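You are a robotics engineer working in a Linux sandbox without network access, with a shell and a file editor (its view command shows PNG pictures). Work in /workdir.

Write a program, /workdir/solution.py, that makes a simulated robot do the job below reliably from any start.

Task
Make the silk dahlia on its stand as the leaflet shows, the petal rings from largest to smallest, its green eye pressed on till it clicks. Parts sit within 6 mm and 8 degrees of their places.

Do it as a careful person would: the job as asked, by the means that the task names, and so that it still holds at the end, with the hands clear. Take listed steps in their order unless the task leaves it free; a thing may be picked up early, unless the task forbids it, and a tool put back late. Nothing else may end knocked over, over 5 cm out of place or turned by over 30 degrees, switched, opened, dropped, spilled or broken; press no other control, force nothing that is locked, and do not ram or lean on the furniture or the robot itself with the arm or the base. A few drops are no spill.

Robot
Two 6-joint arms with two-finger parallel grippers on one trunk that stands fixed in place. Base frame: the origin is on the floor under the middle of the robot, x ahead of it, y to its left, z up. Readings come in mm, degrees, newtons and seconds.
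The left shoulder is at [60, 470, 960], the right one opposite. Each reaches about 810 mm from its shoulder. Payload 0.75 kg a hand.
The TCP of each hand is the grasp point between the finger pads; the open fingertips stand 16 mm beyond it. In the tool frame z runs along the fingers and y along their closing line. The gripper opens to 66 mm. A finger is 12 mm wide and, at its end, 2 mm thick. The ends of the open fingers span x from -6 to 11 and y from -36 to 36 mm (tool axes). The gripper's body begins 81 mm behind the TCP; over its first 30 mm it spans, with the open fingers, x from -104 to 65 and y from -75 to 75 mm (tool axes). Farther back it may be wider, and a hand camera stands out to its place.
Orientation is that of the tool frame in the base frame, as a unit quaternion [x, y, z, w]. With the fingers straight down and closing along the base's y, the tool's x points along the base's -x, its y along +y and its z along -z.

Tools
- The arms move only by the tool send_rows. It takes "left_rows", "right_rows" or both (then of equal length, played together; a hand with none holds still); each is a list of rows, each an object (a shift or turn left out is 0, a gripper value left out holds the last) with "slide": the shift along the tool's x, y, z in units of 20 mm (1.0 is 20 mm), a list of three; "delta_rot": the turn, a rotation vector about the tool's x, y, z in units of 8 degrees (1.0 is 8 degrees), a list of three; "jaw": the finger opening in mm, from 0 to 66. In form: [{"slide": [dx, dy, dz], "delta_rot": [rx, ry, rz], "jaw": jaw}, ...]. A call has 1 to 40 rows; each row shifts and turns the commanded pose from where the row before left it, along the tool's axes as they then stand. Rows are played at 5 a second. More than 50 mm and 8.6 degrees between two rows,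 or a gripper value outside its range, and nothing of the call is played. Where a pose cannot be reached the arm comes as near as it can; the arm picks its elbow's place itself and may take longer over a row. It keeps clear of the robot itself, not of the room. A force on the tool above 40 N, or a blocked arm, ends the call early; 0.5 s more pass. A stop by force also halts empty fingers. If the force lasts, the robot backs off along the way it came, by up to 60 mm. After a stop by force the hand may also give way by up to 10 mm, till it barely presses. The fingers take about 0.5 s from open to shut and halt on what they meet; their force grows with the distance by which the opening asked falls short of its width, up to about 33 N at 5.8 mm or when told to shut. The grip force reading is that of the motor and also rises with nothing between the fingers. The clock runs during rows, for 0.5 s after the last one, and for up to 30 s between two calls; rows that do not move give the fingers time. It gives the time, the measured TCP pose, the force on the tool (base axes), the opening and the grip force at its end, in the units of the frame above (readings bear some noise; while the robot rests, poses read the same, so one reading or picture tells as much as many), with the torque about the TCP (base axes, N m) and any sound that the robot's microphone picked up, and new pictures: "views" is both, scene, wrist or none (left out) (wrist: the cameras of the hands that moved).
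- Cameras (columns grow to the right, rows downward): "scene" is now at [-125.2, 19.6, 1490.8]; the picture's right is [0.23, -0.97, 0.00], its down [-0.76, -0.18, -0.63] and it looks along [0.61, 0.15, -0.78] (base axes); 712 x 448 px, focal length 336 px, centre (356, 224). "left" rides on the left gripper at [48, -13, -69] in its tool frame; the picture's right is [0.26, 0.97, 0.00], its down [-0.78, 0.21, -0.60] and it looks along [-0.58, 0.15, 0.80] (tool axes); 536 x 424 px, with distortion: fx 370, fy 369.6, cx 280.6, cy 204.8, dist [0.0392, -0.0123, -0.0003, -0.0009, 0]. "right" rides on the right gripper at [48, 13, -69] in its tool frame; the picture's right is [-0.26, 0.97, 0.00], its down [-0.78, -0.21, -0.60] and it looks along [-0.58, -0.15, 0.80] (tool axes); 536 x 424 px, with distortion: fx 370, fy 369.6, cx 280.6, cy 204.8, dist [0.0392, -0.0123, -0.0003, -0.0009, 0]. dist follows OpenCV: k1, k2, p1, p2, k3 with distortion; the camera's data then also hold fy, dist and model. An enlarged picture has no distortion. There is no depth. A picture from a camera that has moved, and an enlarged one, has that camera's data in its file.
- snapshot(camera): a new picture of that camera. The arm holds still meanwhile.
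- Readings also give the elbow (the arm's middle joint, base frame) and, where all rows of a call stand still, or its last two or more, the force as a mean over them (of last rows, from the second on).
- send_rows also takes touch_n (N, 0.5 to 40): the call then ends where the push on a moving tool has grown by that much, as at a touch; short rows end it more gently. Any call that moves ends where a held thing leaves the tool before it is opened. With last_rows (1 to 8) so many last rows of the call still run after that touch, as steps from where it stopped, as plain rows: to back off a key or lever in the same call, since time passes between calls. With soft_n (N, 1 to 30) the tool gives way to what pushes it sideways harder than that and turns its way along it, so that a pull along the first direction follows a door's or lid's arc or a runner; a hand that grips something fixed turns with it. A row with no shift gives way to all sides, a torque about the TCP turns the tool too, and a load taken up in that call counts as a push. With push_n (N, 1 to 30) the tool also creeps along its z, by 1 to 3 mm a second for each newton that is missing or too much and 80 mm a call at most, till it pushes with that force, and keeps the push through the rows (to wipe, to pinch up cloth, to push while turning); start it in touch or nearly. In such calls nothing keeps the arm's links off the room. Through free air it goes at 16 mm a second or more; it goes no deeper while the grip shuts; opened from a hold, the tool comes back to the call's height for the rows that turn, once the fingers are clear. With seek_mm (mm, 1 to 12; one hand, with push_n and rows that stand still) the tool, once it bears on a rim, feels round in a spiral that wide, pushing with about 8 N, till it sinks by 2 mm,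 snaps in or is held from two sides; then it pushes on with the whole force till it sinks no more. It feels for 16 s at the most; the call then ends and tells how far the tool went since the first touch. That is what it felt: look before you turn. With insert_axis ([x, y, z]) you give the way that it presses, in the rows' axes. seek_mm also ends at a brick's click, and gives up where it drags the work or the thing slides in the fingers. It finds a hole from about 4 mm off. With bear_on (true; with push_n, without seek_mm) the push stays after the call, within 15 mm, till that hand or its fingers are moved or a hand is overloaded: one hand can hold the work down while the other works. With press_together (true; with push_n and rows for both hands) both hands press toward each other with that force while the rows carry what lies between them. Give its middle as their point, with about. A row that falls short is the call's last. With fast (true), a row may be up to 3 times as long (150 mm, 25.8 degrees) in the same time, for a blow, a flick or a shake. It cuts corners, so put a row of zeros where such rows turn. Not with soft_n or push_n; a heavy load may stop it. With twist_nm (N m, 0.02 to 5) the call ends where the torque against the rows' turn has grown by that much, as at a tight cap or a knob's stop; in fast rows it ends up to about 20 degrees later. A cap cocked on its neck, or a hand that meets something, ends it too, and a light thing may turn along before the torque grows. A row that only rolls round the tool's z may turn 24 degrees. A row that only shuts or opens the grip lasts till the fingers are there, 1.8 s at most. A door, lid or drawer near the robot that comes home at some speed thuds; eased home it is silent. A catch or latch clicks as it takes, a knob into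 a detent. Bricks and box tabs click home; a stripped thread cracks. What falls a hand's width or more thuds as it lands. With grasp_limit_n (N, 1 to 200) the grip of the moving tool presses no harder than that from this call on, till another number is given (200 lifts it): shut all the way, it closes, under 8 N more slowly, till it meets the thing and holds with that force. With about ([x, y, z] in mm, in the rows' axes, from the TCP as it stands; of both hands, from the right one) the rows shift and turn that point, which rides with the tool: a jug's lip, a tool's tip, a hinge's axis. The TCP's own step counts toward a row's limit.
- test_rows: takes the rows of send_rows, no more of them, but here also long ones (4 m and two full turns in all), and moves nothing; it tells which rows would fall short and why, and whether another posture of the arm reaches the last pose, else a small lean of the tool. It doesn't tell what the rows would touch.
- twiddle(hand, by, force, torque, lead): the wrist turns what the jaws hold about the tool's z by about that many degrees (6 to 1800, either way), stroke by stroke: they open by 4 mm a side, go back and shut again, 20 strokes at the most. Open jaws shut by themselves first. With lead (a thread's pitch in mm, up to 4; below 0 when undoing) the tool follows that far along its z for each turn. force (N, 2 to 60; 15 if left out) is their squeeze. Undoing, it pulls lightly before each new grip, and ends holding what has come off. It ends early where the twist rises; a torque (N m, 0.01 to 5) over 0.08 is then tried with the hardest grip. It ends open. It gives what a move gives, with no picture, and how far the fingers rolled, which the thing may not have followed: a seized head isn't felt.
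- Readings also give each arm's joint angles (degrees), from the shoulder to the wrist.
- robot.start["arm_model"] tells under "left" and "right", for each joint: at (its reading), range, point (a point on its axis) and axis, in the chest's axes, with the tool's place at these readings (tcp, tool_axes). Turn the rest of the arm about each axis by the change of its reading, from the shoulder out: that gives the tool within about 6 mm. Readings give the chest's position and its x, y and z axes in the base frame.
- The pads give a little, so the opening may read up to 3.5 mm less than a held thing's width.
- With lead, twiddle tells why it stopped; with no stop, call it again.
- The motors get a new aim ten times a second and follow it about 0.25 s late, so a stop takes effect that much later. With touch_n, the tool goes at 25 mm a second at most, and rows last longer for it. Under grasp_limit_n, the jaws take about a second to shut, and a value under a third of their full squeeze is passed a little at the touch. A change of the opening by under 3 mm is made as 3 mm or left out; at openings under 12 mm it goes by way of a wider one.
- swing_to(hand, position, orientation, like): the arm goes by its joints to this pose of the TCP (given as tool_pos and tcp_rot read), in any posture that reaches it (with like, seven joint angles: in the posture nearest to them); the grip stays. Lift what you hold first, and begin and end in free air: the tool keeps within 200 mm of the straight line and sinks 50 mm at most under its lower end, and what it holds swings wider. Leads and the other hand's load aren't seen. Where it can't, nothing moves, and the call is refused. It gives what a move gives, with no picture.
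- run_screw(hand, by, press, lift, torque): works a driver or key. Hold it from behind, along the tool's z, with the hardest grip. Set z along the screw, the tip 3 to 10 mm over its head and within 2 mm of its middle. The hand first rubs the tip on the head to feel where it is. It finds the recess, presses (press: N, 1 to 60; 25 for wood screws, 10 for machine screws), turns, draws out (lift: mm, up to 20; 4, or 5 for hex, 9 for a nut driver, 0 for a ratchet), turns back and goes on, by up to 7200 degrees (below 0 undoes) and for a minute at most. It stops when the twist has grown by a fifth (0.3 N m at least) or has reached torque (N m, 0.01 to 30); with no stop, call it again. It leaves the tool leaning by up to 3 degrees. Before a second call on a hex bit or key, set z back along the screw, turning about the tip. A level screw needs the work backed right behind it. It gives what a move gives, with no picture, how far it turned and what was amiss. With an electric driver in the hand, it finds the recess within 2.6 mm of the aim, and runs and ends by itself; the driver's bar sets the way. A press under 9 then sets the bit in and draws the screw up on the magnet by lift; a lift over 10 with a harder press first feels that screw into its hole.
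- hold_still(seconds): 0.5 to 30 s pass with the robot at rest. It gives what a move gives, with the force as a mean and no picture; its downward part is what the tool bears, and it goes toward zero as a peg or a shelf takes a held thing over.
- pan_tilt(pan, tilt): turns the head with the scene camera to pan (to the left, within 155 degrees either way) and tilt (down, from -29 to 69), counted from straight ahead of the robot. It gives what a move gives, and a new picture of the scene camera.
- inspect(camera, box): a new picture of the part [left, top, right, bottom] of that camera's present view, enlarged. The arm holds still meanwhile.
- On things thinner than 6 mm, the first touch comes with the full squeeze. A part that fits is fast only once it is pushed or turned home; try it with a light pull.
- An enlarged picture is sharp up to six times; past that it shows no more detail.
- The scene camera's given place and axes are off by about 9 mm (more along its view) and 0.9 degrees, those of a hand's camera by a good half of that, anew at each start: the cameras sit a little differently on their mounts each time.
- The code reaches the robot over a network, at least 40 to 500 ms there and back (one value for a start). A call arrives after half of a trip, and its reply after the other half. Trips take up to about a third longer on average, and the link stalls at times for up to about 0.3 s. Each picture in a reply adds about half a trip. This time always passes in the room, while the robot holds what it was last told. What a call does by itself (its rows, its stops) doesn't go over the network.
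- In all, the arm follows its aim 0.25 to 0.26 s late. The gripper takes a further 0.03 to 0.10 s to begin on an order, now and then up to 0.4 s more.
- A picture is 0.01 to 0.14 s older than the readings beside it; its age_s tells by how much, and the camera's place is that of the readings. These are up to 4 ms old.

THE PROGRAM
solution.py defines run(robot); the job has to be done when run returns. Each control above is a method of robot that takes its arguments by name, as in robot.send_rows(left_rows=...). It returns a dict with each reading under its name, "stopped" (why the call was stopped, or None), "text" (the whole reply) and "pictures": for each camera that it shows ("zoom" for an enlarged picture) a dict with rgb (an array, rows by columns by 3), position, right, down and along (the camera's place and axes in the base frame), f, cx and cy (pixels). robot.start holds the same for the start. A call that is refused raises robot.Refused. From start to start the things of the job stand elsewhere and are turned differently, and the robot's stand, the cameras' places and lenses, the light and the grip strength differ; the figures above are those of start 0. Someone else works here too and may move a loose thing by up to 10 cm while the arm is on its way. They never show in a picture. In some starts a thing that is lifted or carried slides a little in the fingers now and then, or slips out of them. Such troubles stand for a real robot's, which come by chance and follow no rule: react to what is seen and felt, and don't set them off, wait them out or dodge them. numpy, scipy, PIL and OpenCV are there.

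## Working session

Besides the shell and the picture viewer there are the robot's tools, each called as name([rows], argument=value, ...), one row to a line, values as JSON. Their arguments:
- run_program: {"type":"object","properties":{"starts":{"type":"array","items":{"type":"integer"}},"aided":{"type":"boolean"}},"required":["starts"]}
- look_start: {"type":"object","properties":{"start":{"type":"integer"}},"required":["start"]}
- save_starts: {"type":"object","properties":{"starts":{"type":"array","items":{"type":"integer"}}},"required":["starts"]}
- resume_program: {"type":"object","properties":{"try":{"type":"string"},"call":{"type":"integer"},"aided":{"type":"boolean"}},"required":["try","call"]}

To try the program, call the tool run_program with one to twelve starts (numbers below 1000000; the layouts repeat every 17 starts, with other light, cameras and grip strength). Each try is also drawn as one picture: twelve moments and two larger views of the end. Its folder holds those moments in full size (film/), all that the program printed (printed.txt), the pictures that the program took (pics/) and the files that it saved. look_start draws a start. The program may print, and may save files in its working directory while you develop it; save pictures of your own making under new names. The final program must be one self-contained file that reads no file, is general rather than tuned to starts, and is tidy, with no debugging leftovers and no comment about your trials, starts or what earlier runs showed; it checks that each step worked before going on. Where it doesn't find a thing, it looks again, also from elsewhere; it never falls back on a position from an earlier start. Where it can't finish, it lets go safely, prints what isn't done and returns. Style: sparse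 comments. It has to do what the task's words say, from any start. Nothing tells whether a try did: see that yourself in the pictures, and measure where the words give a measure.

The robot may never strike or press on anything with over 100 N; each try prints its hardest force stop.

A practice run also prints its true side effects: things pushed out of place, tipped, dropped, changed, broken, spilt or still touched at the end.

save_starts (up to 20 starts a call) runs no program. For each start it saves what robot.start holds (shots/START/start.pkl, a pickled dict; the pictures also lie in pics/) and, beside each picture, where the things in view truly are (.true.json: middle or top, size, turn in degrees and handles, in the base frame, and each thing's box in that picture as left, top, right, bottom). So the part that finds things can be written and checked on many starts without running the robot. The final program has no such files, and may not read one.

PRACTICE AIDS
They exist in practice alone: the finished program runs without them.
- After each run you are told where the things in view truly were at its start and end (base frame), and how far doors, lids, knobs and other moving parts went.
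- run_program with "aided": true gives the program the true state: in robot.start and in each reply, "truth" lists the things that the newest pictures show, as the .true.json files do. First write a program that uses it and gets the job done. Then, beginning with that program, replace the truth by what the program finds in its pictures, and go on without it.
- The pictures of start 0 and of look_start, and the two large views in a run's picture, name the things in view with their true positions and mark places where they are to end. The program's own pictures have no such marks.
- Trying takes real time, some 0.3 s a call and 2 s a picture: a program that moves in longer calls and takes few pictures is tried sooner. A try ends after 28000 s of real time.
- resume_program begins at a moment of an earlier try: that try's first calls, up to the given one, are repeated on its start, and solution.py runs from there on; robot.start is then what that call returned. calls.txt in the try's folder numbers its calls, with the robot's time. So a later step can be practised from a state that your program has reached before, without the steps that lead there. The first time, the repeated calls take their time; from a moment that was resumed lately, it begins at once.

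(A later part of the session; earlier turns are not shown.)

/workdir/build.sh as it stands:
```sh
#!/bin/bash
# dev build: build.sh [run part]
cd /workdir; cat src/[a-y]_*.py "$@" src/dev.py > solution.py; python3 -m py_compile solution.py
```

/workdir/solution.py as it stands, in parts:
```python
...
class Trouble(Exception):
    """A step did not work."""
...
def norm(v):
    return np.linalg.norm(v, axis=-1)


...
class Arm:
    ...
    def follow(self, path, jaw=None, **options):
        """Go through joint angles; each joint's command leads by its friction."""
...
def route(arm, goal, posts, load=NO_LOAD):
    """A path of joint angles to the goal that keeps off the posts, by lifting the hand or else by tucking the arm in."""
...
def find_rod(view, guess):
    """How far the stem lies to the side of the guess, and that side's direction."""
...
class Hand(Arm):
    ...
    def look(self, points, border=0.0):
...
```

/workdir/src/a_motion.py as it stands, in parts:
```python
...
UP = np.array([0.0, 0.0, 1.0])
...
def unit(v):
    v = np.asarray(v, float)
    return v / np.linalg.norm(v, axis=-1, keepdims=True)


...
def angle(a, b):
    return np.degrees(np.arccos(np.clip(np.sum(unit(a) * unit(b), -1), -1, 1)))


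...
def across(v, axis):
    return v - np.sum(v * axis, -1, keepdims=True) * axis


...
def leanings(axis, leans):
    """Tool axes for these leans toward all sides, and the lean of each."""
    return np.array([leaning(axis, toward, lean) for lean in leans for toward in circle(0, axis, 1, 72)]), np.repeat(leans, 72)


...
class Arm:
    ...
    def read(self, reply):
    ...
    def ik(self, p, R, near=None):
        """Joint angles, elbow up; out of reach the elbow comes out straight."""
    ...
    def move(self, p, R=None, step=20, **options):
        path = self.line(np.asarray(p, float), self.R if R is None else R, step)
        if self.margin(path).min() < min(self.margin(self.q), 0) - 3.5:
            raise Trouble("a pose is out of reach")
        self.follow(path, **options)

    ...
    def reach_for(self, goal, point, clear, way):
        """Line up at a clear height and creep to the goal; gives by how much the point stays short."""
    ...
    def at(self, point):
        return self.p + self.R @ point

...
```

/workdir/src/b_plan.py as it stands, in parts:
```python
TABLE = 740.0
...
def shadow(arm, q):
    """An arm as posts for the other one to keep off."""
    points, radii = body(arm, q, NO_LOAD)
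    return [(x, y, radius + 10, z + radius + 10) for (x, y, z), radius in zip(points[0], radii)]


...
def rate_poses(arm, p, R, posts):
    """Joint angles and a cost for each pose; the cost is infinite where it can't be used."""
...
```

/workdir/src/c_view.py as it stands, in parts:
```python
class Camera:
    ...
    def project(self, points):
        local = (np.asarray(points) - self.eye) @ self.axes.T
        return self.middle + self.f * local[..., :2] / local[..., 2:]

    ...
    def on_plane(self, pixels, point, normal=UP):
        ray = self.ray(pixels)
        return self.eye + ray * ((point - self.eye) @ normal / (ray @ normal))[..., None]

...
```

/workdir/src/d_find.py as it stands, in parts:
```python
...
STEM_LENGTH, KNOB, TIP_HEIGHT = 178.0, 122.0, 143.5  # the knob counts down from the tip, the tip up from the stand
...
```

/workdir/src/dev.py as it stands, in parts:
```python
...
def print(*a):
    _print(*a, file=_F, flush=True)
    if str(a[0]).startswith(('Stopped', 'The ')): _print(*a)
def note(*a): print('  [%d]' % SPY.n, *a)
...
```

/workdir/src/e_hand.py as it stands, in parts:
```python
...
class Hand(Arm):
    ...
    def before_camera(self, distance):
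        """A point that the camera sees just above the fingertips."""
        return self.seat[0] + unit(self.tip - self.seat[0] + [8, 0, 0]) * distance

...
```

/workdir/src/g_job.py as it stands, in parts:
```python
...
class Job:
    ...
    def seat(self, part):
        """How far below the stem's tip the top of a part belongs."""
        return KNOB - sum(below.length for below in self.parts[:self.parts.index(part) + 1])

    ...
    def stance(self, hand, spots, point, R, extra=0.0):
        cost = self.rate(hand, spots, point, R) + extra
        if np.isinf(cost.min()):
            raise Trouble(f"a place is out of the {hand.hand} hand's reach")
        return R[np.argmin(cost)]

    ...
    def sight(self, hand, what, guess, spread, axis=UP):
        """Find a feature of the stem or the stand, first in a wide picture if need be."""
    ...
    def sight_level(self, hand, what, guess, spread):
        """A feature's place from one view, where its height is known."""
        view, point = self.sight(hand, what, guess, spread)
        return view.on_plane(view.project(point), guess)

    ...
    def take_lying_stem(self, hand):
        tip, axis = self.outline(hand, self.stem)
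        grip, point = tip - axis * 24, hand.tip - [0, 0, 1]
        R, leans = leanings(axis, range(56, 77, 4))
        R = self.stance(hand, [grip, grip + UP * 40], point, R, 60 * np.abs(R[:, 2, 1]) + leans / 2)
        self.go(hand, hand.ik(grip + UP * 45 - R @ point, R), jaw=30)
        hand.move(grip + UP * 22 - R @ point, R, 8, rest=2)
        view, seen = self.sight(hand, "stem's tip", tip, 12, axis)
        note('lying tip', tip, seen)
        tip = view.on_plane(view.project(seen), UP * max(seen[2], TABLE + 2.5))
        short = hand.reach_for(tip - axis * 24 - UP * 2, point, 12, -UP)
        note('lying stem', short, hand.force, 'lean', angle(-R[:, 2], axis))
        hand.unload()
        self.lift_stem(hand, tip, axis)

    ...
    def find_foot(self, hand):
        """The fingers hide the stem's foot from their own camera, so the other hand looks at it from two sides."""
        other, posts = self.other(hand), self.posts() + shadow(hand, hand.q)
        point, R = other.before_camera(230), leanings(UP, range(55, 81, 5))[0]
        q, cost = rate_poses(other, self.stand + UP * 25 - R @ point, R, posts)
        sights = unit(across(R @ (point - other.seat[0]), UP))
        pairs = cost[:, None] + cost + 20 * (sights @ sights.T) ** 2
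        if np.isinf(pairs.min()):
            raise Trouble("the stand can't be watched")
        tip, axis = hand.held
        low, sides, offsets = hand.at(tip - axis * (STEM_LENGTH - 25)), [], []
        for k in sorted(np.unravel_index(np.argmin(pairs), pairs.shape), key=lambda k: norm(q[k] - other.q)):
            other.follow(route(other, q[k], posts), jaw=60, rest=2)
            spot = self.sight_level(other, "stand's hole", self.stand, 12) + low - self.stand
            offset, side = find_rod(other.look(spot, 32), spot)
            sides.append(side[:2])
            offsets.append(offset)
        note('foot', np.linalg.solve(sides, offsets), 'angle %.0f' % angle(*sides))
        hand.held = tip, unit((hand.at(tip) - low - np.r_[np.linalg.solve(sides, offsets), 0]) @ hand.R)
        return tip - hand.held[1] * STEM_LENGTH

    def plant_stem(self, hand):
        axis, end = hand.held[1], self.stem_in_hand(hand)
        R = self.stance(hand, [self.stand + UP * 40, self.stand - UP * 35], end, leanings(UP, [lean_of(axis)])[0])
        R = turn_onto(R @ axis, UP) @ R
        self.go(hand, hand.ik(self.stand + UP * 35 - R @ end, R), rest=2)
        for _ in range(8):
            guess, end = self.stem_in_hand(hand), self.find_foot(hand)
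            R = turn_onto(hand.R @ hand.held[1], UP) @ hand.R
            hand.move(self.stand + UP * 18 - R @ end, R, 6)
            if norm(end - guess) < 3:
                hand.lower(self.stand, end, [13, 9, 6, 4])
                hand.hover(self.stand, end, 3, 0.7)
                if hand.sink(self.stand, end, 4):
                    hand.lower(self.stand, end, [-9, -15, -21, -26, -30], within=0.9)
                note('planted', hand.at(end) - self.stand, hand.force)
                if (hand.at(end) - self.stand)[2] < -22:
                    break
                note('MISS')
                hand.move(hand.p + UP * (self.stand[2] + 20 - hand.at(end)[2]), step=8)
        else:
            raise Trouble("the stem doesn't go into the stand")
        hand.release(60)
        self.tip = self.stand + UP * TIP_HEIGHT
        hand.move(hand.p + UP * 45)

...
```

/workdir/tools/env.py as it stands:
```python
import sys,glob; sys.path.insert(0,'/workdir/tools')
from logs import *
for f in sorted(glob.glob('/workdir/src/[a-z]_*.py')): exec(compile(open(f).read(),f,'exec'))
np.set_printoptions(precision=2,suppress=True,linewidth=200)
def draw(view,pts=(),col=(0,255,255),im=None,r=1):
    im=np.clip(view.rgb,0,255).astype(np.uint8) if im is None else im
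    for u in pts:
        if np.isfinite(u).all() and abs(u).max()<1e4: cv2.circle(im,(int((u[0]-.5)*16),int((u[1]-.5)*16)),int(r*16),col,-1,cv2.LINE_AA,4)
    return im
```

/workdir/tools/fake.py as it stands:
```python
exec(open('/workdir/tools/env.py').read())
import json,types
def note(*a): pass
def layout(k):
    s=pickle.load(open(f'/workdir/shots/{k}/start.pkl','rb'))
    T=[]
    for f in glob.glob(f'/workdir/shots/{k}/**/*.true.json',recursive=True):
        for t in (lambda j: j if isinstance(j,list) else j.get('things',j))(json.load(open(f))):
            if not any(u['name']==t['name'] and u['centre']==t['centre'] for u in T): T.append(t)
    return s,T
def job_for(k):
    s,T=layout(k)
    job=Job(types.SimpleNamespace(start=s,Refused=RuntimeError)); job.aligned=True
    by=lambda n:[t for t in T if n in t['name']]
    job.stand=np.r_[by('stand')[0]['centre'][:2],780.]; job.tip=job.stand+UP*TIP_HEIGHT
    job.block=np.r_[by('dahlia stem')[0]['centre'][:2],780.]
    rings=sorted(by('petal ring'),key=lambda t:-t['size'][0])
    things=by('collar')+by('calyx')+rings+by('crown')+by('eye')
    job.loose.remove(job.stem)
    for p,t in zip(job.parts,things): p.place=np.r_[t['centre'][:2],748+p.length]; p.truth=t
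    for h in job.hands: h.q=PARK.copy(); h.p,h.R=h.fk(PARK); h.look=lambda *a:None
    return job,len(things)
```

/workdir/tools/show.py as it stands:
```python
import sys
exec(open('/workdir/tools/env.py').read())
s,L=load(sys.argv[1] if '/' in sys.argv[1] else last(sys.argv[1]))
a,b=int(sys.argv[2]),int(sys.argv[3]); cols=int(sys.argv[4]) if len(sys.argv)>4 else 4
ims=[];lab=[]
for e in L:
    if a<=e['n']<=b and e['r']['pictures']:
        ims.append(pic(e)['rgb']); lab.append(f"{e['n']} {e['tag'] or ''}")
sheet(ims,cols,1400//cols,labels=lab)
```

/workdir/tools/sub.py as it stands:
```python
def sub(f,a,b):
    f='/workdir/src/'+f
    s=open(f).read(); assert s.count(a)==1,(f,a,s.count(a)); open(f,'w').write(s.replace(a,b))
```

run_program(starts=[85,87,89,92,95,96], aided=true)

```text
start 85: the program ran to its end; ended at 1518 s after 540 calls; force stops 0; side effects: dahlia stem on the floor; picture: runs/048_start85/film.png
truly, at the start (base frame, mm): flower stand middle [484.0, -75.0, 760.0], turned 155.0 degrees; dahlia stem middle [652.0, -358.0, 837.0], turned -90.0 degrees; dahlia leaf collar middle [613.0, -240.0, 757.0], turned -90.0 degrees; dahlia leaf collar middle [710.0, -249.0, 757.0], turned 178.0 degrees; dahlia calyx middle [520.0, -244.0, 754.0], turned -176.0 degrees; petal ring middle [636.0, 403.0, 751.0], turned 94.0 degrees; petal ring middle [502.0, 157.0, 757.0], turned 125.0 degrees; petal ring middle [457.0, 392.0, 760.0], turned 159.0 degrees; petal ring middle [661.0, 165.0, 761.0], turned 29.0 degrees; petal ring middle [436.0, -332.0, 762.0], turned -141.0 degrees; petal ring middle [714.0, -317.0, 760.0], turned 15.0 degrees; stamen crown middle [552.0, -406.0, 752.0], turned 108.0 degrees; flower eye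 middle [502.0, -316.0, 755.0], turned -178.0 degrees; dahlia trimmings board middle [565.0, -280.0, 757.0], turned -90.0 degrees; dahlia parts board middle [567.0, 278.0, 747.0], turned -93.0 degrees
truly, at the end (base frame, mm): flower stand middle [484.0, -75.0, 760.0], turned 155.0 degrees; dahlia leaf collar middle [613.0, -240.0, 757.0], turned -90.0 degrees; dahlia leaf collar middle [710.0, -249.0, 757.0], turned 178.0 degrees; dahlia calyx middle [520.0, -244.0, 754.0], turned -176.0 degrees; petal ring middle [636.0, 403.0, 751.0], turned 94.0 degrees; petal ring middle [502.0, 157.0, 757.0], turned 125.0 degrees; petal ring middle [457.0, 392.0, 760.0], turned 159.0 degrees; petal ring middle [661.0, 165.0, 761.0], turned 29.0 degrees; petal ring middle [436.0, -332.0, 762.0], turned -141.0 degrees; petal ring middle [714.0, -317.0, 760.0], turned 15.0 degrees; stamen crown middle [552.0, -406.0, 752.0], turned 108.0 degrees; flower eye middle [502.0, -316.0, 755.0], turned -178.0 degrees

start 87: the program ran to its end; ended at 596 s after 356 calls; force stops 0; side effects: none; picture: runs/048_start87/film.png
truly, at the start (base frame, mm): flower stand middle [486.0, 19.0, 760.0], turned 12.0 degrees; dahlia stem middle [557.0, -357.0, 837.0], turned -85.0 degrees; dahlia leaf collar middle [531.0, -148.0, 751.0], turned -73.0 degrees; dahlia leaf collar middle [600.0, -186.0, 757.0], turned -76.0 degrees; dahlia calyx middle [531.0, -261.0, 754.0], turned -49.0 degrees; petal ring middle [546.0, 415.0, 754.0], turned 118.0 degrees; petal ring middle [350.0, 174.0, 756.0], turned -91.0 degrees; petal ring middle [315.0, 353.0, 758.0], turned -79.0 degrees; petal ring middle [541.0, 198.0, 761.0], turned -84.0 degrees; petal ring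 middle [321.0, -212.0, 762.0], turned -65.0 degrees; petal ring middle [379.0, -329.0, 760.0], turned -65.0 degrees; stamen crown middle [391.0, -391.0, 755.0], turned 117.0 degrees; flower eye middle [536.0, -320.0, 755.0], turned 82.0 degrees; dahlia trimmings board middle [464.0, -287.0, 757.0], turned -85.0 degrees; dahlia parts board middle [471.0, 299.0, 747.0], turned -91.0 degrees; dahlia leaflet middle [757.0, 7.0, 873.0], turned -92.0 degrees
truly, at the end (base frame, mm): flower stand middle [486.0, 19.0, 760.0], turned 12.0 degrees; dahlia stem middle [484.0, 17.0, 835.0], turned 118.0 degrees; dahlia leaf collar middle [531.0, -147.0, 751.0], turned -74.0 degrees; dahlia leaf collar middle [600.0, -186.0, 757.0], turned -76.0 degrees; dahlia calyx middle [531.0, -261.0, 754.0], turned -49.0 degrees; petal ring middle [546.0, 415.0, 754.0], turned 118.0 degrees; petal ring middle [350.0, 174.0, 756.0], turned -91.0 degrees; petal ring middle [315.0, 353.0, 758.0], turned -79.0 degrees; petal ring middle [541.0, 198.0, 761.0], turned -84.0 degrees; petal ring middle [321.0, -212.0, 762.0], turned -65.0 degrees; petal ring middle [379.0, -329.0, 760.0], turned -65.0 degrees; stamen crown middle [391.0, -391.0, 755.0], turned 117.0 degrees; flower eye middle [536.0, -320.0, 755.0], turned 82.0 degrees; dahlia parts board middle [471.0, 299.0, 747.0], turned -91.0 degrees; dahlia trimmings board middle [464.0, -287.0, 757.0], turned -85.0 degrees

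start 89: the program ran to its end; ended at 610 s after 345 calls; force stops 0; side effects: none; picture: runs/048_start89/film.png
truly, at the start (base frame, mm): flower stand middle [424.0, 57.0, 760.0], turned -79.0 degrees; dahlia stem middle [552.0, -358.0, 837.0], turned -90.0 degrees; dahlia leaf collar middle [331.0, -198.0, 757.0], turned -51.0 degrees; dahlia leaf collar middle [630.0, -363.0, 750.0], turned 121.0 degrees; dahlia calyx middle [499.0, -215.0, 754.0], turned -71.0 degrees; petal ring middle [497.0, 380.0, 754.0], turned -93.0 degrees; petal ring middle [308.0, 212.0, 758.0], turned 86.0 degrees; petal ring middle [322.0, 419.0, 760.0], turned -175.0 degrees; petal ring middle [446.0, 227.0, 761.0], turned 35.0 degrees; petal ring middle [592.0, -167.0, 762.0], turned -107.0 degrees; petal ring middle [377.0, -298.0, 760.0], turned -77.0 degrees; stamen crown middle [534.0, -398.0, 755.0], turned -158.0 degrees; flower eye middle [480.0, -369.0, 755.0], turned 17.0 degrees; dahlia trimmings board middle [465.0, -280.0, 757.0], turned -90.0 degrees; dahlia parts board middle [446.0, 306.0, 747.0], turned -93.0 degrees
truly, at the end (base frame, mm): flower stand middle [424.0, 57.0, 760.0], turned -79.0 degrees; dahlia stem middle [423.0, 57.0, 835.0], turned -2.0 degrees; dahlia leaf collar middle [331.0, -198.0, 757.0], turned -51.0 degrees; dahlia leaf collar middle [630.0, -363.0, 750.0], turned 121.0 degrees; dahlia calyx middle [499.0, -215.0, 754.0], turned -71.0 degrees; petal ring middle [497.0, 380.0, 754.0], turned -93.0 degrees; petal ring middle [308.0, 212.0, 758.0], turned 86.0 degrees; petal ring middle [322.0, 419.0, 760.0], turned -175.0 degrees; petal ring middle [446.0, 227.0, 761.0], turned 35.0 degrees; petal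 ring middle [592.0, -167.0, 762.0], turned -107.0 degrees; petal ring middle [377.0, -298.0, 760.0], turned -77.0 degrees; stamen crown middle [534.0, -398.0, 755.0], turned -158.0 degrees; flower eye middle [480.0, -369.0, 755.0], turned 17.0 degrees; dahlia parts board middle [446.0, 306.0, 747.0], turned -93.0 degrees; dahlia trimmings board middle [465.0, -280.0, 757.0], turned -90.0 degrees

start 92: the program ran to its end; ended at 480 s after 229 calls; force stops 0; side effects: none; picture: runs/048_start92/film.png
truly, at the start (base frame, mm): flower stand middle [414.0, 54.0, 760.0], turned -13.0 degrees; dahlia stem middle [602.0, -308.0, 837.0], turned -90.0 degrees; dahlia leaf collar middle [569.0, -196.0, 757.0], turned 77.0 degrees; dahlia leaf collar middle [630.0, -190.0, 757.0], turned -90.0 degrees; dahlia calyx middle [495.0, -150.0, 754.0], turned -90.0 degrees; petal ring middle [661.0, 471.0, 754.0], turned -36.0 degrees; petal ring middle [476.0, 274.0, 758.0], turned 125.0 degrees; petal ring middle [484.0, 468.0, 760.0], turned -73.0 degrees; petal ring middle [360.0, 418.0, 754.0], turned -19.0 degrees; petal ring middle [385.0, -97.0, 755.0], turned 111.0 degrees; petal ring middle [411.0, -363.0, 753.0], turned 60.0 degrees; stamen crown middle [459.0, -254.0, 755.0], turned -123.0 degrees; flower eye middle [641.0, -313.0, 755.0], turned 131.0 degrees; dahlia trimmings board middle [515.0, -230.0, 757.0], turned -90.0 degrees; dahlia parts board middle [531.0, 381.0, 747.0], turned -90.0 degrees
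truly, at the end (base frame, mm): flower stand middle [414.0, 54.0, 760.0], turned -13.0 degrees; dahlia stem middle [414.0, 53.0, 835.0], turned 86.0 degrees; dahlia leaf collar middle [569.0, -196.0, 757.0], turned 77.0 degrees; dahlia leaf collar middle [630.0, -190.0, 757.0], turned -90.0 degrees; dahlia calyx middle [495.0, -150.0, 754.0], turned -90.0 degrees; petal ring middle [661.0, 471.0, 754.0], turned -36.0 degrees; petal ring middle [476.0, 274.0, 758.0], turned 125.0 degrees; petal ring middle [484.0, 468.0, 760.0], turned -73.0 degrees; petal ring middle [360.0, 418.0, 754.0], turned -19.0 degrees; petal ring middle [385.0, -97.0, 755.0], turned 111.0 degrees; petal ring middle [411.0, -363.0, 753.0], turned 60.0 degrees; stamen crown middle [459.0, -254.0, 755.0], turned -123.0 degrees; flower eye middle [641.0, -313.0, 755.0], turned 131.0 degrees; dahlia parts board middle [531.0, 381.0, 747.0], turned -90.0 degrees

start 95: the program ran to its end; ended at 771 s after 409 calls; force stops 0; side effects: none; picture: runs/048_start95/film.png
truly, at the start (base frame, mm): flower stand middle [467.0, 85.0, 760.0], turned 151.0 degrees; dahlia stem middle [555.0, -283.0, 837.0], turned -96.0 degrees; dahlia leaf collar middle [529.0, -161.0, 757.0], turned -96.0 degrees; dahlia leaf collar middle [595.0, -168.0, 757.0], turned -96.0 degrees; dahlia calyx middle [323.0, -116.0, 750.0], turned 93.0 degrees; petal ring middle [558.0, 495.0, 754.0], turned -89.0 degrees; petal ring middle [348.0, 314.0, 758.0], turned 106.0 degrees; petal ring middle [340.0, 507.0, 760.0], turned -24.0 degrees; petal ring middle [481.0, 334.0, 761.0], turned 122.0 degrees; petal ring middle [333.0, -201.0, 762.0], turned 72.0 degrees; petal ring middle [393.0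, -319.0, 754.0], turned -158.0 degrees; stamen crown middle [459.0, -306.0, 755.0], turned 175.0 degrees; flower eye middle [589.0, -255.0, 755.0], turned 40.0 degrees; dahlia trimmings board middle [477.0, -196.0, 757.0], turned -96.0 degrees; dahlia parts board middle [434.0, 401.0, 747.0], turned -87.0 degrees
truly, at the end (base frame, mm): flower stand middle [467.0, 85.0, 760.0], turned 151.0 degrees; dahlia stem middle [770.0, 413.0, 745.0], turned 55.0 degrees; dahlia leaf collar middle [529.0, -161.0, 757.0], turned -96.0 degrees; dahlia leaf collar middle [595.0, -168.0, 757.0], turned -96.0 degrees; dahlia calyx middle [323.0, -116.0, 749.0], turned 93.0 degrees; petal ring middle [558.0, 495.0, 754.0], turned -89.0 degrees; petal ring middle [348.0, 314.0, 758.0], turned 106.0 degrees; petal ring middle [340.0, 507.0, 760.0], turned -24.0 degrees; petal ring middle [481.0, 334.0, 761.0], turned 122.0 degrees; petal ring middle [333.0, -201.0, 762.0], turned 72.0 degrees; petal ring middle [393.0, -319.0, 754.0], turned -158.0 degrees; stamen crown middle [459.0, -306.0, 755.0], turned 175.0 degrees; dahlia parts board middle [434.0, 401.0, 747.0], turned -87.0 degrees

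start 96: the program ran to its end; ended at 563 s after 307 calls; force stops 0; side effects: none; picture: runs/048_start96/film.png
truly, at the start (base frame, mm): flower stand middle [474.0, 111.0, 760.0], turned 25.0 degrees; dahlia stem middle [555.0, -268.0, 837.0], turned -87.0 degrees; dahlia leaf collar middle [510.0, -153.0, 757.0], turned -87.0 degrees; dahlia leaf collar middle [592.0, -116.0, 757.0], turned -81.0 degrees; dahlia calyx middle [449.0, -154.0, 754.0], turned -98.0 degrees; petal ring middle [602.0, 438.0, 754.0], turned 14.0 degrees; petal ring middle [392.0, 307.0, 758.0], turned 163.0 degrees; petal ring middle [443.0, 448.0, 760.0], turned 51.0 degrees; petal ring middle [538.0, 287.0, 761.0], turned 74.0 degrees; petal ring middle [316.0, -93.0, 762.0], turned 150.0 degrees; petal ring middle [364.0, -217.0, 760.0], turned 142.0 degrees; stamen crown middle [507.0, -266.0, 755.0], turned -44.0 degrees; flower eye middle [592.0, -307.0, 755.0], turned -112.0 degrees; dahlia trimmings board middle [464.0, -195.0, 757.0], turned -87.0 degrees; dahlia parts board middle [464.0, 335.0, 747.0], turned -96.0 degrees
truly, at the end (base frame, mm): flower stand middle [474.0, 111.0, 760.0], turned 25.0 degrees; dahlia stem middle [361.0, -89.0, 751.0], turned -37.0 degrees; dahlia leaf collar middle [510.0, -153.0, 757.0], turned -87.0 degrees; dahlia leaf collar middle [592.0, -116.0, 757.0], turned -81.0 degrees; dahlia calyx middle [449.0, -154.0, 754.0], turned -98.0 degrees; petal ring middle [602.0, 438.0, 754.0], turned 14.0 degrees; petal ring middle [392.0, 307.0, 758.0], turned 163.0 degrees; petal ring middle [443.0, 448.0, 760.0], turned 51.0 degrees; petal ring middle [538.0, 287.0, 761.0], turned 74.0 degrees; petal ring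 middle [297.0, -92.0, 757.0], turned 143.0 degrees; petal ring middle [364.0, -217.0, 760.0], turned 142.0 degrees; stamen crown middle [507.0, -266.0, 755.0], turned -44.0 degrees; flower eye middle [592.0, -307.0, 755.0], turned -112.0 degrees; dahlia parts board middle [464.0, 335.0, 747.0], turned -96.0 degrees
```

```bash
cd /workdir && for s in 87 95 96; do echo "--- $s"; sed -n '/TEST drop/,$p' runs/048_start$s/notes.txt | grep -v leaflet | head -32 | cut -c1-150; done
```

```text
--- 87
  [140] TEST drop stem
  [142] TROUBLE the stem is not in the fingers
  [159] SURVEY first leaf collar [ 595.61 -181.35  766.  ] [ 523.46 -143.33  766.  ]
  [159] SURVEY second leaf collar [ 523.46 -143.33  766.  ] [ 595.61 -181.35  766.  ]
  [165] outline 3 [ 417.06 -126.51  747.77] [-0.96 -0.26 -0.08] off 3.12
  [165] TROUBLE the stem is not where it was seen
  [189] outline 3 [ 420.78 -125.31  749.18] [-0.93 -0.37  0.02] off 1.23
  [193]    sight stem's tip [ 421.47 -124.23  752.64] share 0.63
  [193] TROUBLE the stem's tip is not where it was expected
  [216] outline 3 [589.75 -74.36 757.47] [0.96 0.28 0.06] off 2.53
  [216] TROUBLE the stem is not where it was seen
  [240] outline 3 [ 419.07 -127.06  748.8 ] [-0.92 -0.38  0.03] off 1.30
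  [244]    sight stem's tip [ 418.69 -126.38  750.07] share 0.73
  [244] lying tip [ 419.07 -127.06  748.8 ] [ 418.69 -126.38  750.07]
  [250] lying stem 0.26154600496136027 [-1.1 -1.9  0.6] lean 64.0
  [252]    sight stem's tip [ 418.21 -125.85  749.9 ] share 0.71
  [252] stem in hand [24.97  0.36  3.96] 4.7
  [254]    sight stem's tip [ 418.8  -124.27  806.21] share 0.64
  [254] stem in hand [24.91  0.35  4.15] 4.7
  [257] stem in hand [23.92  0.69  1.03] 4.7
  [260]    sight stand's hole [480.73  20.16 778.58] share 0.70
  [264]    sight stand's hole [482.58  18.98 778.73] share 0.76
  [265] foot [ -0.28 -17.23] angle 53
  [267]    sight stem's tip [478.04  23.56 973.4 ] share 0.70
  [267] stem in hand [24.04  0.76  0.62] 4.7
  [270]    sight stand's hole [482.42  18.78 778.47] share 0.75
  [274]    sight stand's hole [475.04   9.53 759.35] share 0.55
  [275] foot [12.16 16.88] angle 54
  [277]    sight stem's tip [482.06  22.12 974.18] share 0.72
  [277] stem in hand [23.48  0.38  2.36] 4.7
  [280]    sight stand's hole [481.27  20.39 779.26] share 0.72
  [284]    sight stand's hole [482.58  19.19 778.67] share 0.76
--- 95
  [171] TEST drop stem
  [173] TROUBLE the stem is not in the fingers
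  [196] outline 3 [294.59 115.02 738.35] [-0.76  0.65 -0.06] off 0.42
  [200]    sight stem's tip [300.6  110.63 741.38] share 0.55
  [200] TROUBLE the stem's tip is not where it was expected
  [223] outline 3 [294.52 115.31 737.41] [-0.76  0.65 -0.06] off 0.38
  [227]    sight stem's tip [299.9  111.   742.77] share 0.56
  [227] TROUBLE the stem's tip is not where it was expected
  [250] outline 3 [296.04 114.87 742.85] [-0.75  0.66 -0.04] off 0.66
  [255] lying tip [296.04 114.87 742.85] [296.99 113.84 742.89]
  [263] lying stem 6.398901646273885 [-3.6 -8.7 10.1] lean 76.0
  [265] TROUBLE the stem is not in the fingers
  [288] outline 3 [299.9  129.13 737.44] [-0.83  0.55 -0.08] off 1.21
  [292]    sight stem's tip [310.09 122.91 741.05] share 0.61
  [292] TROUBLE the stem's tip is not where it was expected
  [315] outline 3 [299.95 129.87 737.34] [-0.83  0.55 -0.08] off 0.95
  [319]    sight stem's tip [309.34 123.24 741.77] share 0.64
  [319] TROUBLE the stem's tip is not where it was expected
  [342] outline 3 [302.02 128.78 734.72] [-0.83  0.55 -0.09] off 0.60
  [346] lying tip [302.02 128.78 734.72] [306.32 124.94 741.17]
  [352] lying stem 1.655208338671514 [-3.9  7.4  9.8] lean 59.999999999999986
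  [355]    sight stem's tip [307.17 124.57 739.8 ] share 0.76
  [355] stem in hand [24.46 -1.39  6.31] 4.1
  [357]    sight stem's tip [306.36 124.46 793.19] share 0.75
  [357] stem in hand [24.5  -1.25  6.38] 4.1
  [359]    sight stem's tip [466.62  79.98 997.85] share 0.75
  [359] stem in hand [24.77 -1.23  4.67] 4.1
  [362]    sight stand's hole [467.53  83.15 778.68] share 0.74
  [367] foot [12.44 -5.14] angle 7
  [369] stem in hand [25.11 -1.15  3.1 ] 4.1
  [372]    sight stand's hole [467.17  83.64 778.3 ] share 0.74
  [376]    sight stand's hole [467.13  83.93 778.12] share 0.71
--- 96
  [134] TEST drop stem
  [136] TROUBLE the stem is not in the fingers
  [151] SURVEY 62 mm ring [ 324.08 -102.1   757.  ] [ 295.43 -100.04  757.  ]
  [157] outline 3 [ 338.67 -176.52  760.66] [-0.28 -0.96  0.11] off 0.43
  [161]    sight stem's tip [ 339.35 -171.87  755.81] share 0.54
  [161] TROUBLE the stem's tip is not where it was expected
  [182] outline 3 [ 338.79 -176.47  760.76] [-0.27 -0.95  0.11] off 0.28
  [186]    sight stem's tip [ 339.69 -173.51  760.07] share 0.50
  [186] TROUBLE the stem's tip is not where it was expected
  [207] outline 3 [ 336.06 -177.17  761.57] [-0.29 -0.95  0.1 ] off 0.61
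  [207] TROUBLE a place is out of the left hand's reach
  [228] outline 3 [ 338.73 -176.74  760.66] [-0.28 -0.95  0.11] off 0.42
  [232]    sight stem's tip [ 337.09 -173.3   759.3 ] share 0.42
  [232] TROUBLE the stem's tip is not where it was expected
  [253] outline 3 [ 338.88 -176.58  760.71] [-0.27 -0.96  0.11] off 0.38
  [257]    sight stem's tip [ 337.83 -175.02  760.64] share 0.52
  [257] TROUBLE the stem's tip is not where it was expected
  [278] outline 3 [ 338.8  -176.41  760.76] [-0.27 -0.96  0.11] off 0.26
  [282]    sight stem's tip [ 337.85 -175.16  761.01] share 0.52
  [282] TROUBLE the stem's tip is not where it was expected
  [303] outline 3 [ 335.99 -177.32  761.47] [-0.29 -0.95  0.09] off 0.58
  [303] TROUBLE a place is out of the left hand's reach
  [303] TEST stem failed a place is out of the left hand's reach
END calls 307 cpu 96
rss 612
```

```bash
cd /workdir && python3 - <<'E'
import sys; sys.path.insert(0,'tools')
from sub import sub
sub('g_job.py','''        hand.move(grip + UP * 22 - R @ point, R, 8, rest=2)
        view, seen = self.sight(hand, "stem's tip", tip, 12, axis)
        note('lying tip', tip, seen)
        tip = view.on_plane(view.project(seen), UP * max(seen[2], TABLE + 2.5))
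        short = hand.reach_for(tip - axis * 24 - UP * 2, point, 12, -UP)
''','''        hand.move(grip + UP * 20 - R @ point, R, 8)
        short = hand.reach_for(grip - UP * 2, point, 12, -UP)
''')
sub('g_job.py','''        grip, point = tip - axis * 24, hand.tip - [0, 0, 1]
        R, leans = leanings(axis, range(56, 77, 4))
''','''        tip[2] = max(tip[2], TABLE + 2.5)
        grip, point = tip - axis * 24, hand.tip - [0, 0, 1]
        R, leans = leanings(axis, range(52, 69, 4))
''')
sub('g_job.py','''60 * np.abs(R[:, 2, 1]) + leans / 2)''','''60 * np.abs(R[:, 2, 1]) + np.abs(leans - 60) / 2)''')
E
sed -n '/\[376\]/,$p' runs/048_start95/notes.txt | cut -c1-170; ./build.sh
```

```text
  [376]    sight stand's hole [467.13  83.93 778.12] share 0.71
  [377] foot [ 191.57 -573.66] angle 0
  [377] TROUBLE a pose is out of reach
  [393] leaflet [ 739.86  135.95   66.   1005.  ]
  [393] SURVEY stem None None
  [394]    sight stem's tip [ 371.77  471.49 1116.17] share 0.57
  [394] stem in hand [22.25  0.68 -0.56] 4.1
  [394] TROUBLE a place is out of the left hand's reach
  [394] TEST stem failed a place is out of the left hand's reach
  [395] set down stem [750.5  525.5  771.94] tilt 107
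END calls 409 cpu 113
rss 636
```

```bash
cd /workdir && grep -h "foot" runs/04[2-6]*/notes.txt | awk '{print $NF}' | sort -n | uniq -c | tr '\n' ' '; python3 - <<'E'
import sys; sys.path.insert(0,'tools')
from sub import sub
sub('g_job.py','''        note('foot', np.linalg.solve(sides, offsets), 'angle %.0f' % angle(*sides))
        hand.held = tip, unit((hand.at(tip) - low - np.r_[np.linalg.solve(sides, offsets), 0]) @ hand.R)
''','''        shift = np.linalg.lstsq(sides, offsets, rcond=0.15)[0]
        note('foot', shift, 'angle %.0f' % angle(*sides))
        hand.held = tip, unit((hand.at(tip) - low - np.r_[shift, 0]) @ hand.R)
''')
E
./build.sh; cat tools/t.sh
```

```text
      3 seen       2 6       1 36       1 37       1 38       2 49       1 57       2 62       2 63       2 64       3 69       2 70       1 71       1 72       1 82       1 85       2 86       4 87       8 88      12 89       8 90       3 91       2 92       1 93 #!/bin/bash
# t.sh RUNPREFIX: only the unusual lines
for d in /workdir/runs/$1*; do echo "#### $d"; grep -E "^==|TROUBLE|MISS|STOP|HEARD|SURVEY (ste.* None|[^s].*)$|sight.*share 0.[0-5]|set down|pressed|END|in hand.*(moved ([4-9]|[1-9][0-9])|turned ([6-9]|[1-9][0-9])|mark 0\.[0-3])|NOTE" $d/notes.txt | grep -v -E "SURVEY .*\] \[|SURVEY stem None None|HEARD snap" | awk '/^==/{h=$0;next}{if(h){print h;h=""};print}' | cut -c1-${2:-130}; done
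```

```bash
cd /workdir && grep -E "foot.* angle ([0-9]|[1-4][0-9])$|foot is not" runs/04[0-8]*/notes.txt | cut -c1-120; cat > /tmp/foot.py <<'E'
exec(open('/workdir/tools/fake.py').read())
for k in range(17):
    job,n=job_for(k); job.tip=None
    out=[]
    for hand in job.hands:
        other=job.other(hand)
        axis=unit([np.sin(np.radians(44)),0,-np.cos(np.radians(44))]); tip=hand.tip-[0,0,3]+axis*22; end=tip-axis*STEM_LENGTH
        try: R=job.stance(hand,[job.stand+UP*40,job.stand-UP*35],end,leanings(UP,[44])[0])
        except Trouble: out.append('-'); continue
        q=hand.ik(job.stand+UP*35-R@end,R)
        posts=job.posts()+shadow(hand,q)
        point, R = other.before_camera(230), leanings(UP, range(55, 81, 5))[0]
        q, cost = rate_poses(other, job.stand + UP * 25 - R @ point, R, posts)
        sights = unit(across(R @ (point - other.seat[0]), UP))
        pairs = cost[:, None] + cost + 20 * (sights @ sights.T) ** 2
        a,b=np.unravel_index(np.argmin(pairs), pairs.shape)
        out.append((hand.hand,np.isfinite(cost).sum(),round(float(angle(sights[a],sights[b]))),round(float(cost[a]),1),round(float(cost[b]),1)))
    print(k,job.stand,out)
E
python3 /tmp/foot.py
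```

```text
runs/040_start20/notes.txt:  [141] TROUBLE the stem's foot is not to be seen
runs/040_start20/notes.txt:  [165] TROUBLE the stem's foot is not to be seen
runs/040_start20/notes.txt:  [189] TROUBLE the stem's foot is not to be seen
runs/040_start20/notes.txt:  [213] TROUBLE the stem's foot is not to be seen
runs/040_start20/notes.txt:  [237] TROUBLE the stem's foot is not to be seen
runs/040_start20/notes.txt:  [261] TROUBLE the stem's foot is not to be seen
runs/040_start20/notes.txt:Stopped, as the stem's foot is not to be seen. Not in place: stem, first leaf collar, second 
runs/041_start37/notes.txt:  [143] foot [-1.44 -1.3 ] angle 49
runs/041_start46/notes.txt:  [193] TROUBLE the stem's foot is not to be seen
runs/041_start46/notes.txt:  [238] TROUBLE the stem's foot is not to be seen
runs/041_start46/notes.txt:  [261] TROUBLE the stem's foot is not to be seen
runs/041_start46/notes.txt:Stopped, as the stem's foot is not to be seen. Not in place: stem, first leaf collar, second 
runs/041_start48/notes.txt:  [160] TROUBLE the stem's foot is not to be seen
runs/041_start50/notes.txt:  [165] foot [-6.5  -0.15] angle 39
runs/041_start50/notes.txt:  [175] foot [-1.4   0.11] angle 38
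runs/042_start64/notes.txt:  [144] TROUBLE the stem's foot is not to be seen
runs/043_start55/notes.txt:  [140] TROUBLE the stem's foot is not to be seen
runs/044_start51/notes.txt:  [149] foot [-4.07  2.33] angle 6
runs/044_start51/notes.txt:  [159] foot [-0.99 -1.18] angle 6
runs/044_start68/notes.txt:  [176] foot [-2.76  3.76] angle 38
runs/044_start68/notes.txt:  [186] foot [-1.09 -1.15] angle 36
runs/045_start68/notes.txt:  [147] foot [ 1.93 -0.43] angle 37
runs/046_start88/notes.txt:  [147] foot [ 3.47 -0.83] angle 49
runs/046_start88/notes.txt:  [157] foot [-0.75 -0.45] angle 49
runs/046_start94/notes.txt:  [139] TROUBLE the stem's foot is not to be seen
runs/048_start87/notes.txt:  [285] TROUBLE the stem's foot is not to be seen
runs/048_start95/notes.txt:  [367] foot [12.44 -5.14] angle 7
runs/048_start95/notes.txt:  [377] foot [ 191.57 -573.66] angle 0
0 [484. -75. 780.] [('left', np.int64(141), 90, 1.9, 0.6), ('right', np.int64(26), 0, 1.4, 1.4)]
1 [397. -22. 780.] [('left', np.int64(144), 90, 0.9, 1.0), ('right', np.int64(54), 50, 0.9, 4.4)]
2 [486.  19. 780.] [('left', np.int64(48), 40, 0.7, 4.8), ('right', np.int64(68), 85, 0.7, 9.5)]
3 [493.  19. 780.] [('left', np.int64(144), 90, 0.8, 0.8), ('right', np.int64(156), 90, 0.8, 0.9)]
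4 [424.  56. 780.] [('left', np.int64(125), 90, 0.8, 0.9), ('right', np.int64(151), 90, 1.0, 0.9)]
5 [405. -38. 780.] [('left', np.int64(81), 70, 0.9, 4.4), ('right', np.int64(48), 60, 0.6, 10.0)]
6 [440. -38. 780.] [('left', np.int64(79), 65, 0.6, 4.7), ('right', np.int64(127), 90, 0.9, 0.8)]
7 [414.  54. 780.] [('left', np.int64(37), 60, 2.1, 10.2), ('right', np.int64(84), 75, 1.1, 4.8)]
8 [469. -54. 780.] [('left', np.int64(109), 90, 0.6, 4.0), ('right', np.int64(142), 90, 0.8, 0.8)]
9 [457. -10. 780.] [('left', np.int64(147), 90, 0.9, 0.9), ('right', np.int64(54), 50, 1.2, 4.9)]
10 [467.  85. 780.] [('left', np.int64(124), 90, 0.7, 0.7), ('right', np.int64(117), 90, 0.7, 3.6)]
11 [474. 111. 780.] [('left', np.int64(116), 90, 0.7, 0.7), ('right', np.int64(119), 90, 0.7, 3.9)]
12 [487.  68. 780.] [('left', np.int64(132), 90, 0.8, 0.7), ('right', np.int64(138), 90, 0.6, 1.8)]
13 [378.  20. 780.] [('left', np.int64(54), 50, 1.4, 4.1), ('right', np.int64(145), 90, 1.0, 0.9)]
14 [392.  73. 780.] [('left', np.int64(116), 90, 0.8, 0.9), ('right', np.int64(94), 80, 0.6, 4.5)]
15 [380.  71. 780.] [('left', np.int64(31), 55, 3.5, 9.3), ('right', np.int64(159), 90, 1.0, 1.0)]
16 [483. -13. 780.] [('left', np.int64(159), 90, 0.9, 0.9), ('right', np.int64(147), 90, 0.8, 0.8)]
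```

```bash
cd /workdir && sed -i 's/20 \* (sights @ sights.T) \*\* 2/10 \/ (1.02 - (sights @ sights.T) ** 2)/' /tmp/foot.py && python3 /tmp/foot.py | sed 's/np.int64//g' | head -8; sed -n 130,145p runs/046_start94/notes.txt | head -0; python3 tools/show.py runs/046_start94 132 162 4; grep -n -A8 "== set_stem" runs/046_start94/notes.txt | cut -c1-120
```

```text
0 [484. -75. 780.] [('left', (141), 90, 1.9, 0.6), ('right', (26), 48, 3.5, 10.9)]
1 [397. -22. 780.] [('left', (144), 95, 0.9, 0.9), ('right', (54), 50, 0.9, 4.4)]
2 [486.  19. 780.] [('left', (48), 50, 2.4, 7.0), ('right', (68), 55, 0.7, 4.5)]
3 [493.  19. 780.] [('left', (144), 90, 0.8, 0.8), ('right', (156), 95, 0.8, 0.8)]
4 [424.  56. 780.] [('left', (125), 95, 0.8, 0.8), ('right', (151), 95, 0.9, 0.9)]
5 [405. -38. 780.] [('left', (81), 70, 0.9, 4.4), ('right', (48), 60, 0.6, 10.0)]
6 [440. -38. 780.] [('left', (79), 65, 0.6, 4.7), ('right', (127), 90, 0.9, 0.8)]
7 [414.  54. 780.] [('left', (37), 60, 2.1, 10.2), ('right', (84), 70, 1.1, 3.9)]
17:== set_stem []
18-  [129] stem [-0.16 -0.41 -0.62]
19-  [131] stem in hand [17.76 -0.66  0.47] 3.4
20-  [133] stem in hand [17.71 -0.55  0.61] 3.4
21-  [135] stem in hand [17.62 -0.52  0.74] 3.4
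22-  [138]    sight stand's hole [457.15 -15.95 779.91] share 0.70
23-  [139] TROUBLE the stem's foot is not to be seen
24-  [153] leaflet [ 751.12   30.07   66.   1005.  ]
25-  [153] SURVEY stem None None
```

View /tmp/m.png

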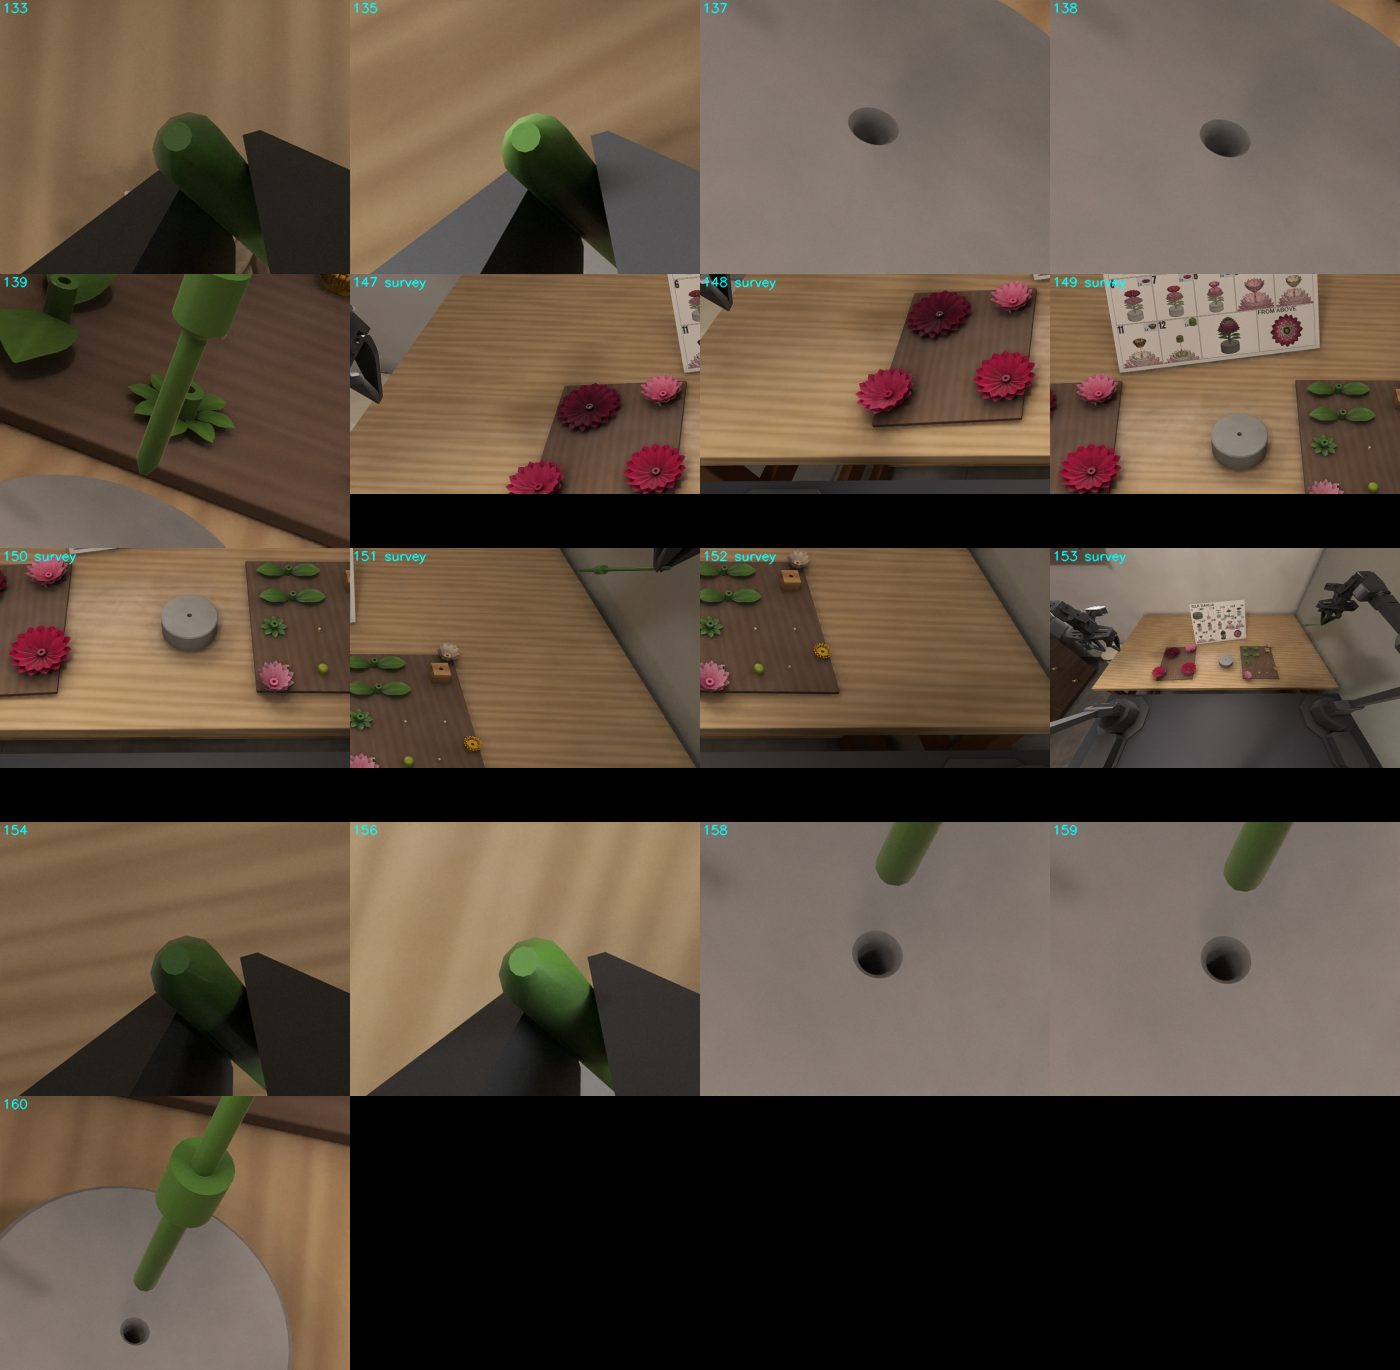

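```bash
cd /workdir && python3 - <<'E'
import sys,re; sys.path.insert(0,'tools')
s=open('src/g_job.py').read()
a=s.index("        sights = unit(across(R @ (point - other.seat[0]), UP))"); b=s.index("    def plant_stem")
s=s[:a]+'''        sights = unit(across(R @ (point - other.seat[0]), UP))
        skew = 10 / (1.02 - (sights @ sights.T) ** 2)
        tip, axis = hand.held
        low, rods = hand.at(tip - axis * (STEM_LENGTH - 25)), {}
        for _ in range(7):
            costs = cost + (skew[min(rods)] if rods else (cost + skew).min(1) + norm(q - other.q) / 200)
            k = np.argmin(costs)
            if len(rods) == 2 or np.isinf(costs[k]):
                break
            other.follow(route(other, q[k], posts), jaw=60, rest=2)
            try:
                spot = self.sight_level(other, "stand's hole", self.stand, 12) + low - self.stand
                rods[k] = find_rod(other.look(spot, 32), spot)
            except Trouble as trouble:
                note('NOTE', trouble)
            cost[sights @ sights[k] > 0.99] = np.inf
        if len(rods) < 2:
            raise Trouble("the stem's foot is not to be seen over the stand's hole")
        offsets, sides = zip(*rods.values())
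        shift = np.linalg.lstsq(sides, offsets, rcond=None)[0]
        note('foot', shift, 'angle %.0f' % angle(*sides))
        hand.held = tip, unit((hand.at(tip) - low - shift) @ hand.R)
        return tip - hand.held[1] * STEM_LENGTH

'''+s[b:]
open('src/g_job.py','w').write(s)
E
./build.sh; grep -n "def find_foot" -A8 solution.py
```

```text
1459:    def find_foot(self, hand):
1460-        """The fingers hide the stem's foot from their own camera, so the other hand looks at it from two sides."""
1461-        other, posts = self.other(hand), self.posts() + shadow(hand, hand.q)
1462-        point, R = other.before_camera(230), leanings(UP, range(55, 81, 5))[0]
1463-        q, cost = rate_poses(other, self.stand + UP * 25 - R @ point, R, posts)
1464-        sights = unit(across(R @ (point - other.seat[0]), UP))
1465-        skew = 10 / (1.02 - (sights @ sights.T) ** 2)
1466-        tip, axis = hand.held
1467-        low, rods = hand.at(tip - axis * (STEM_LENGTH - 25)), {}
```

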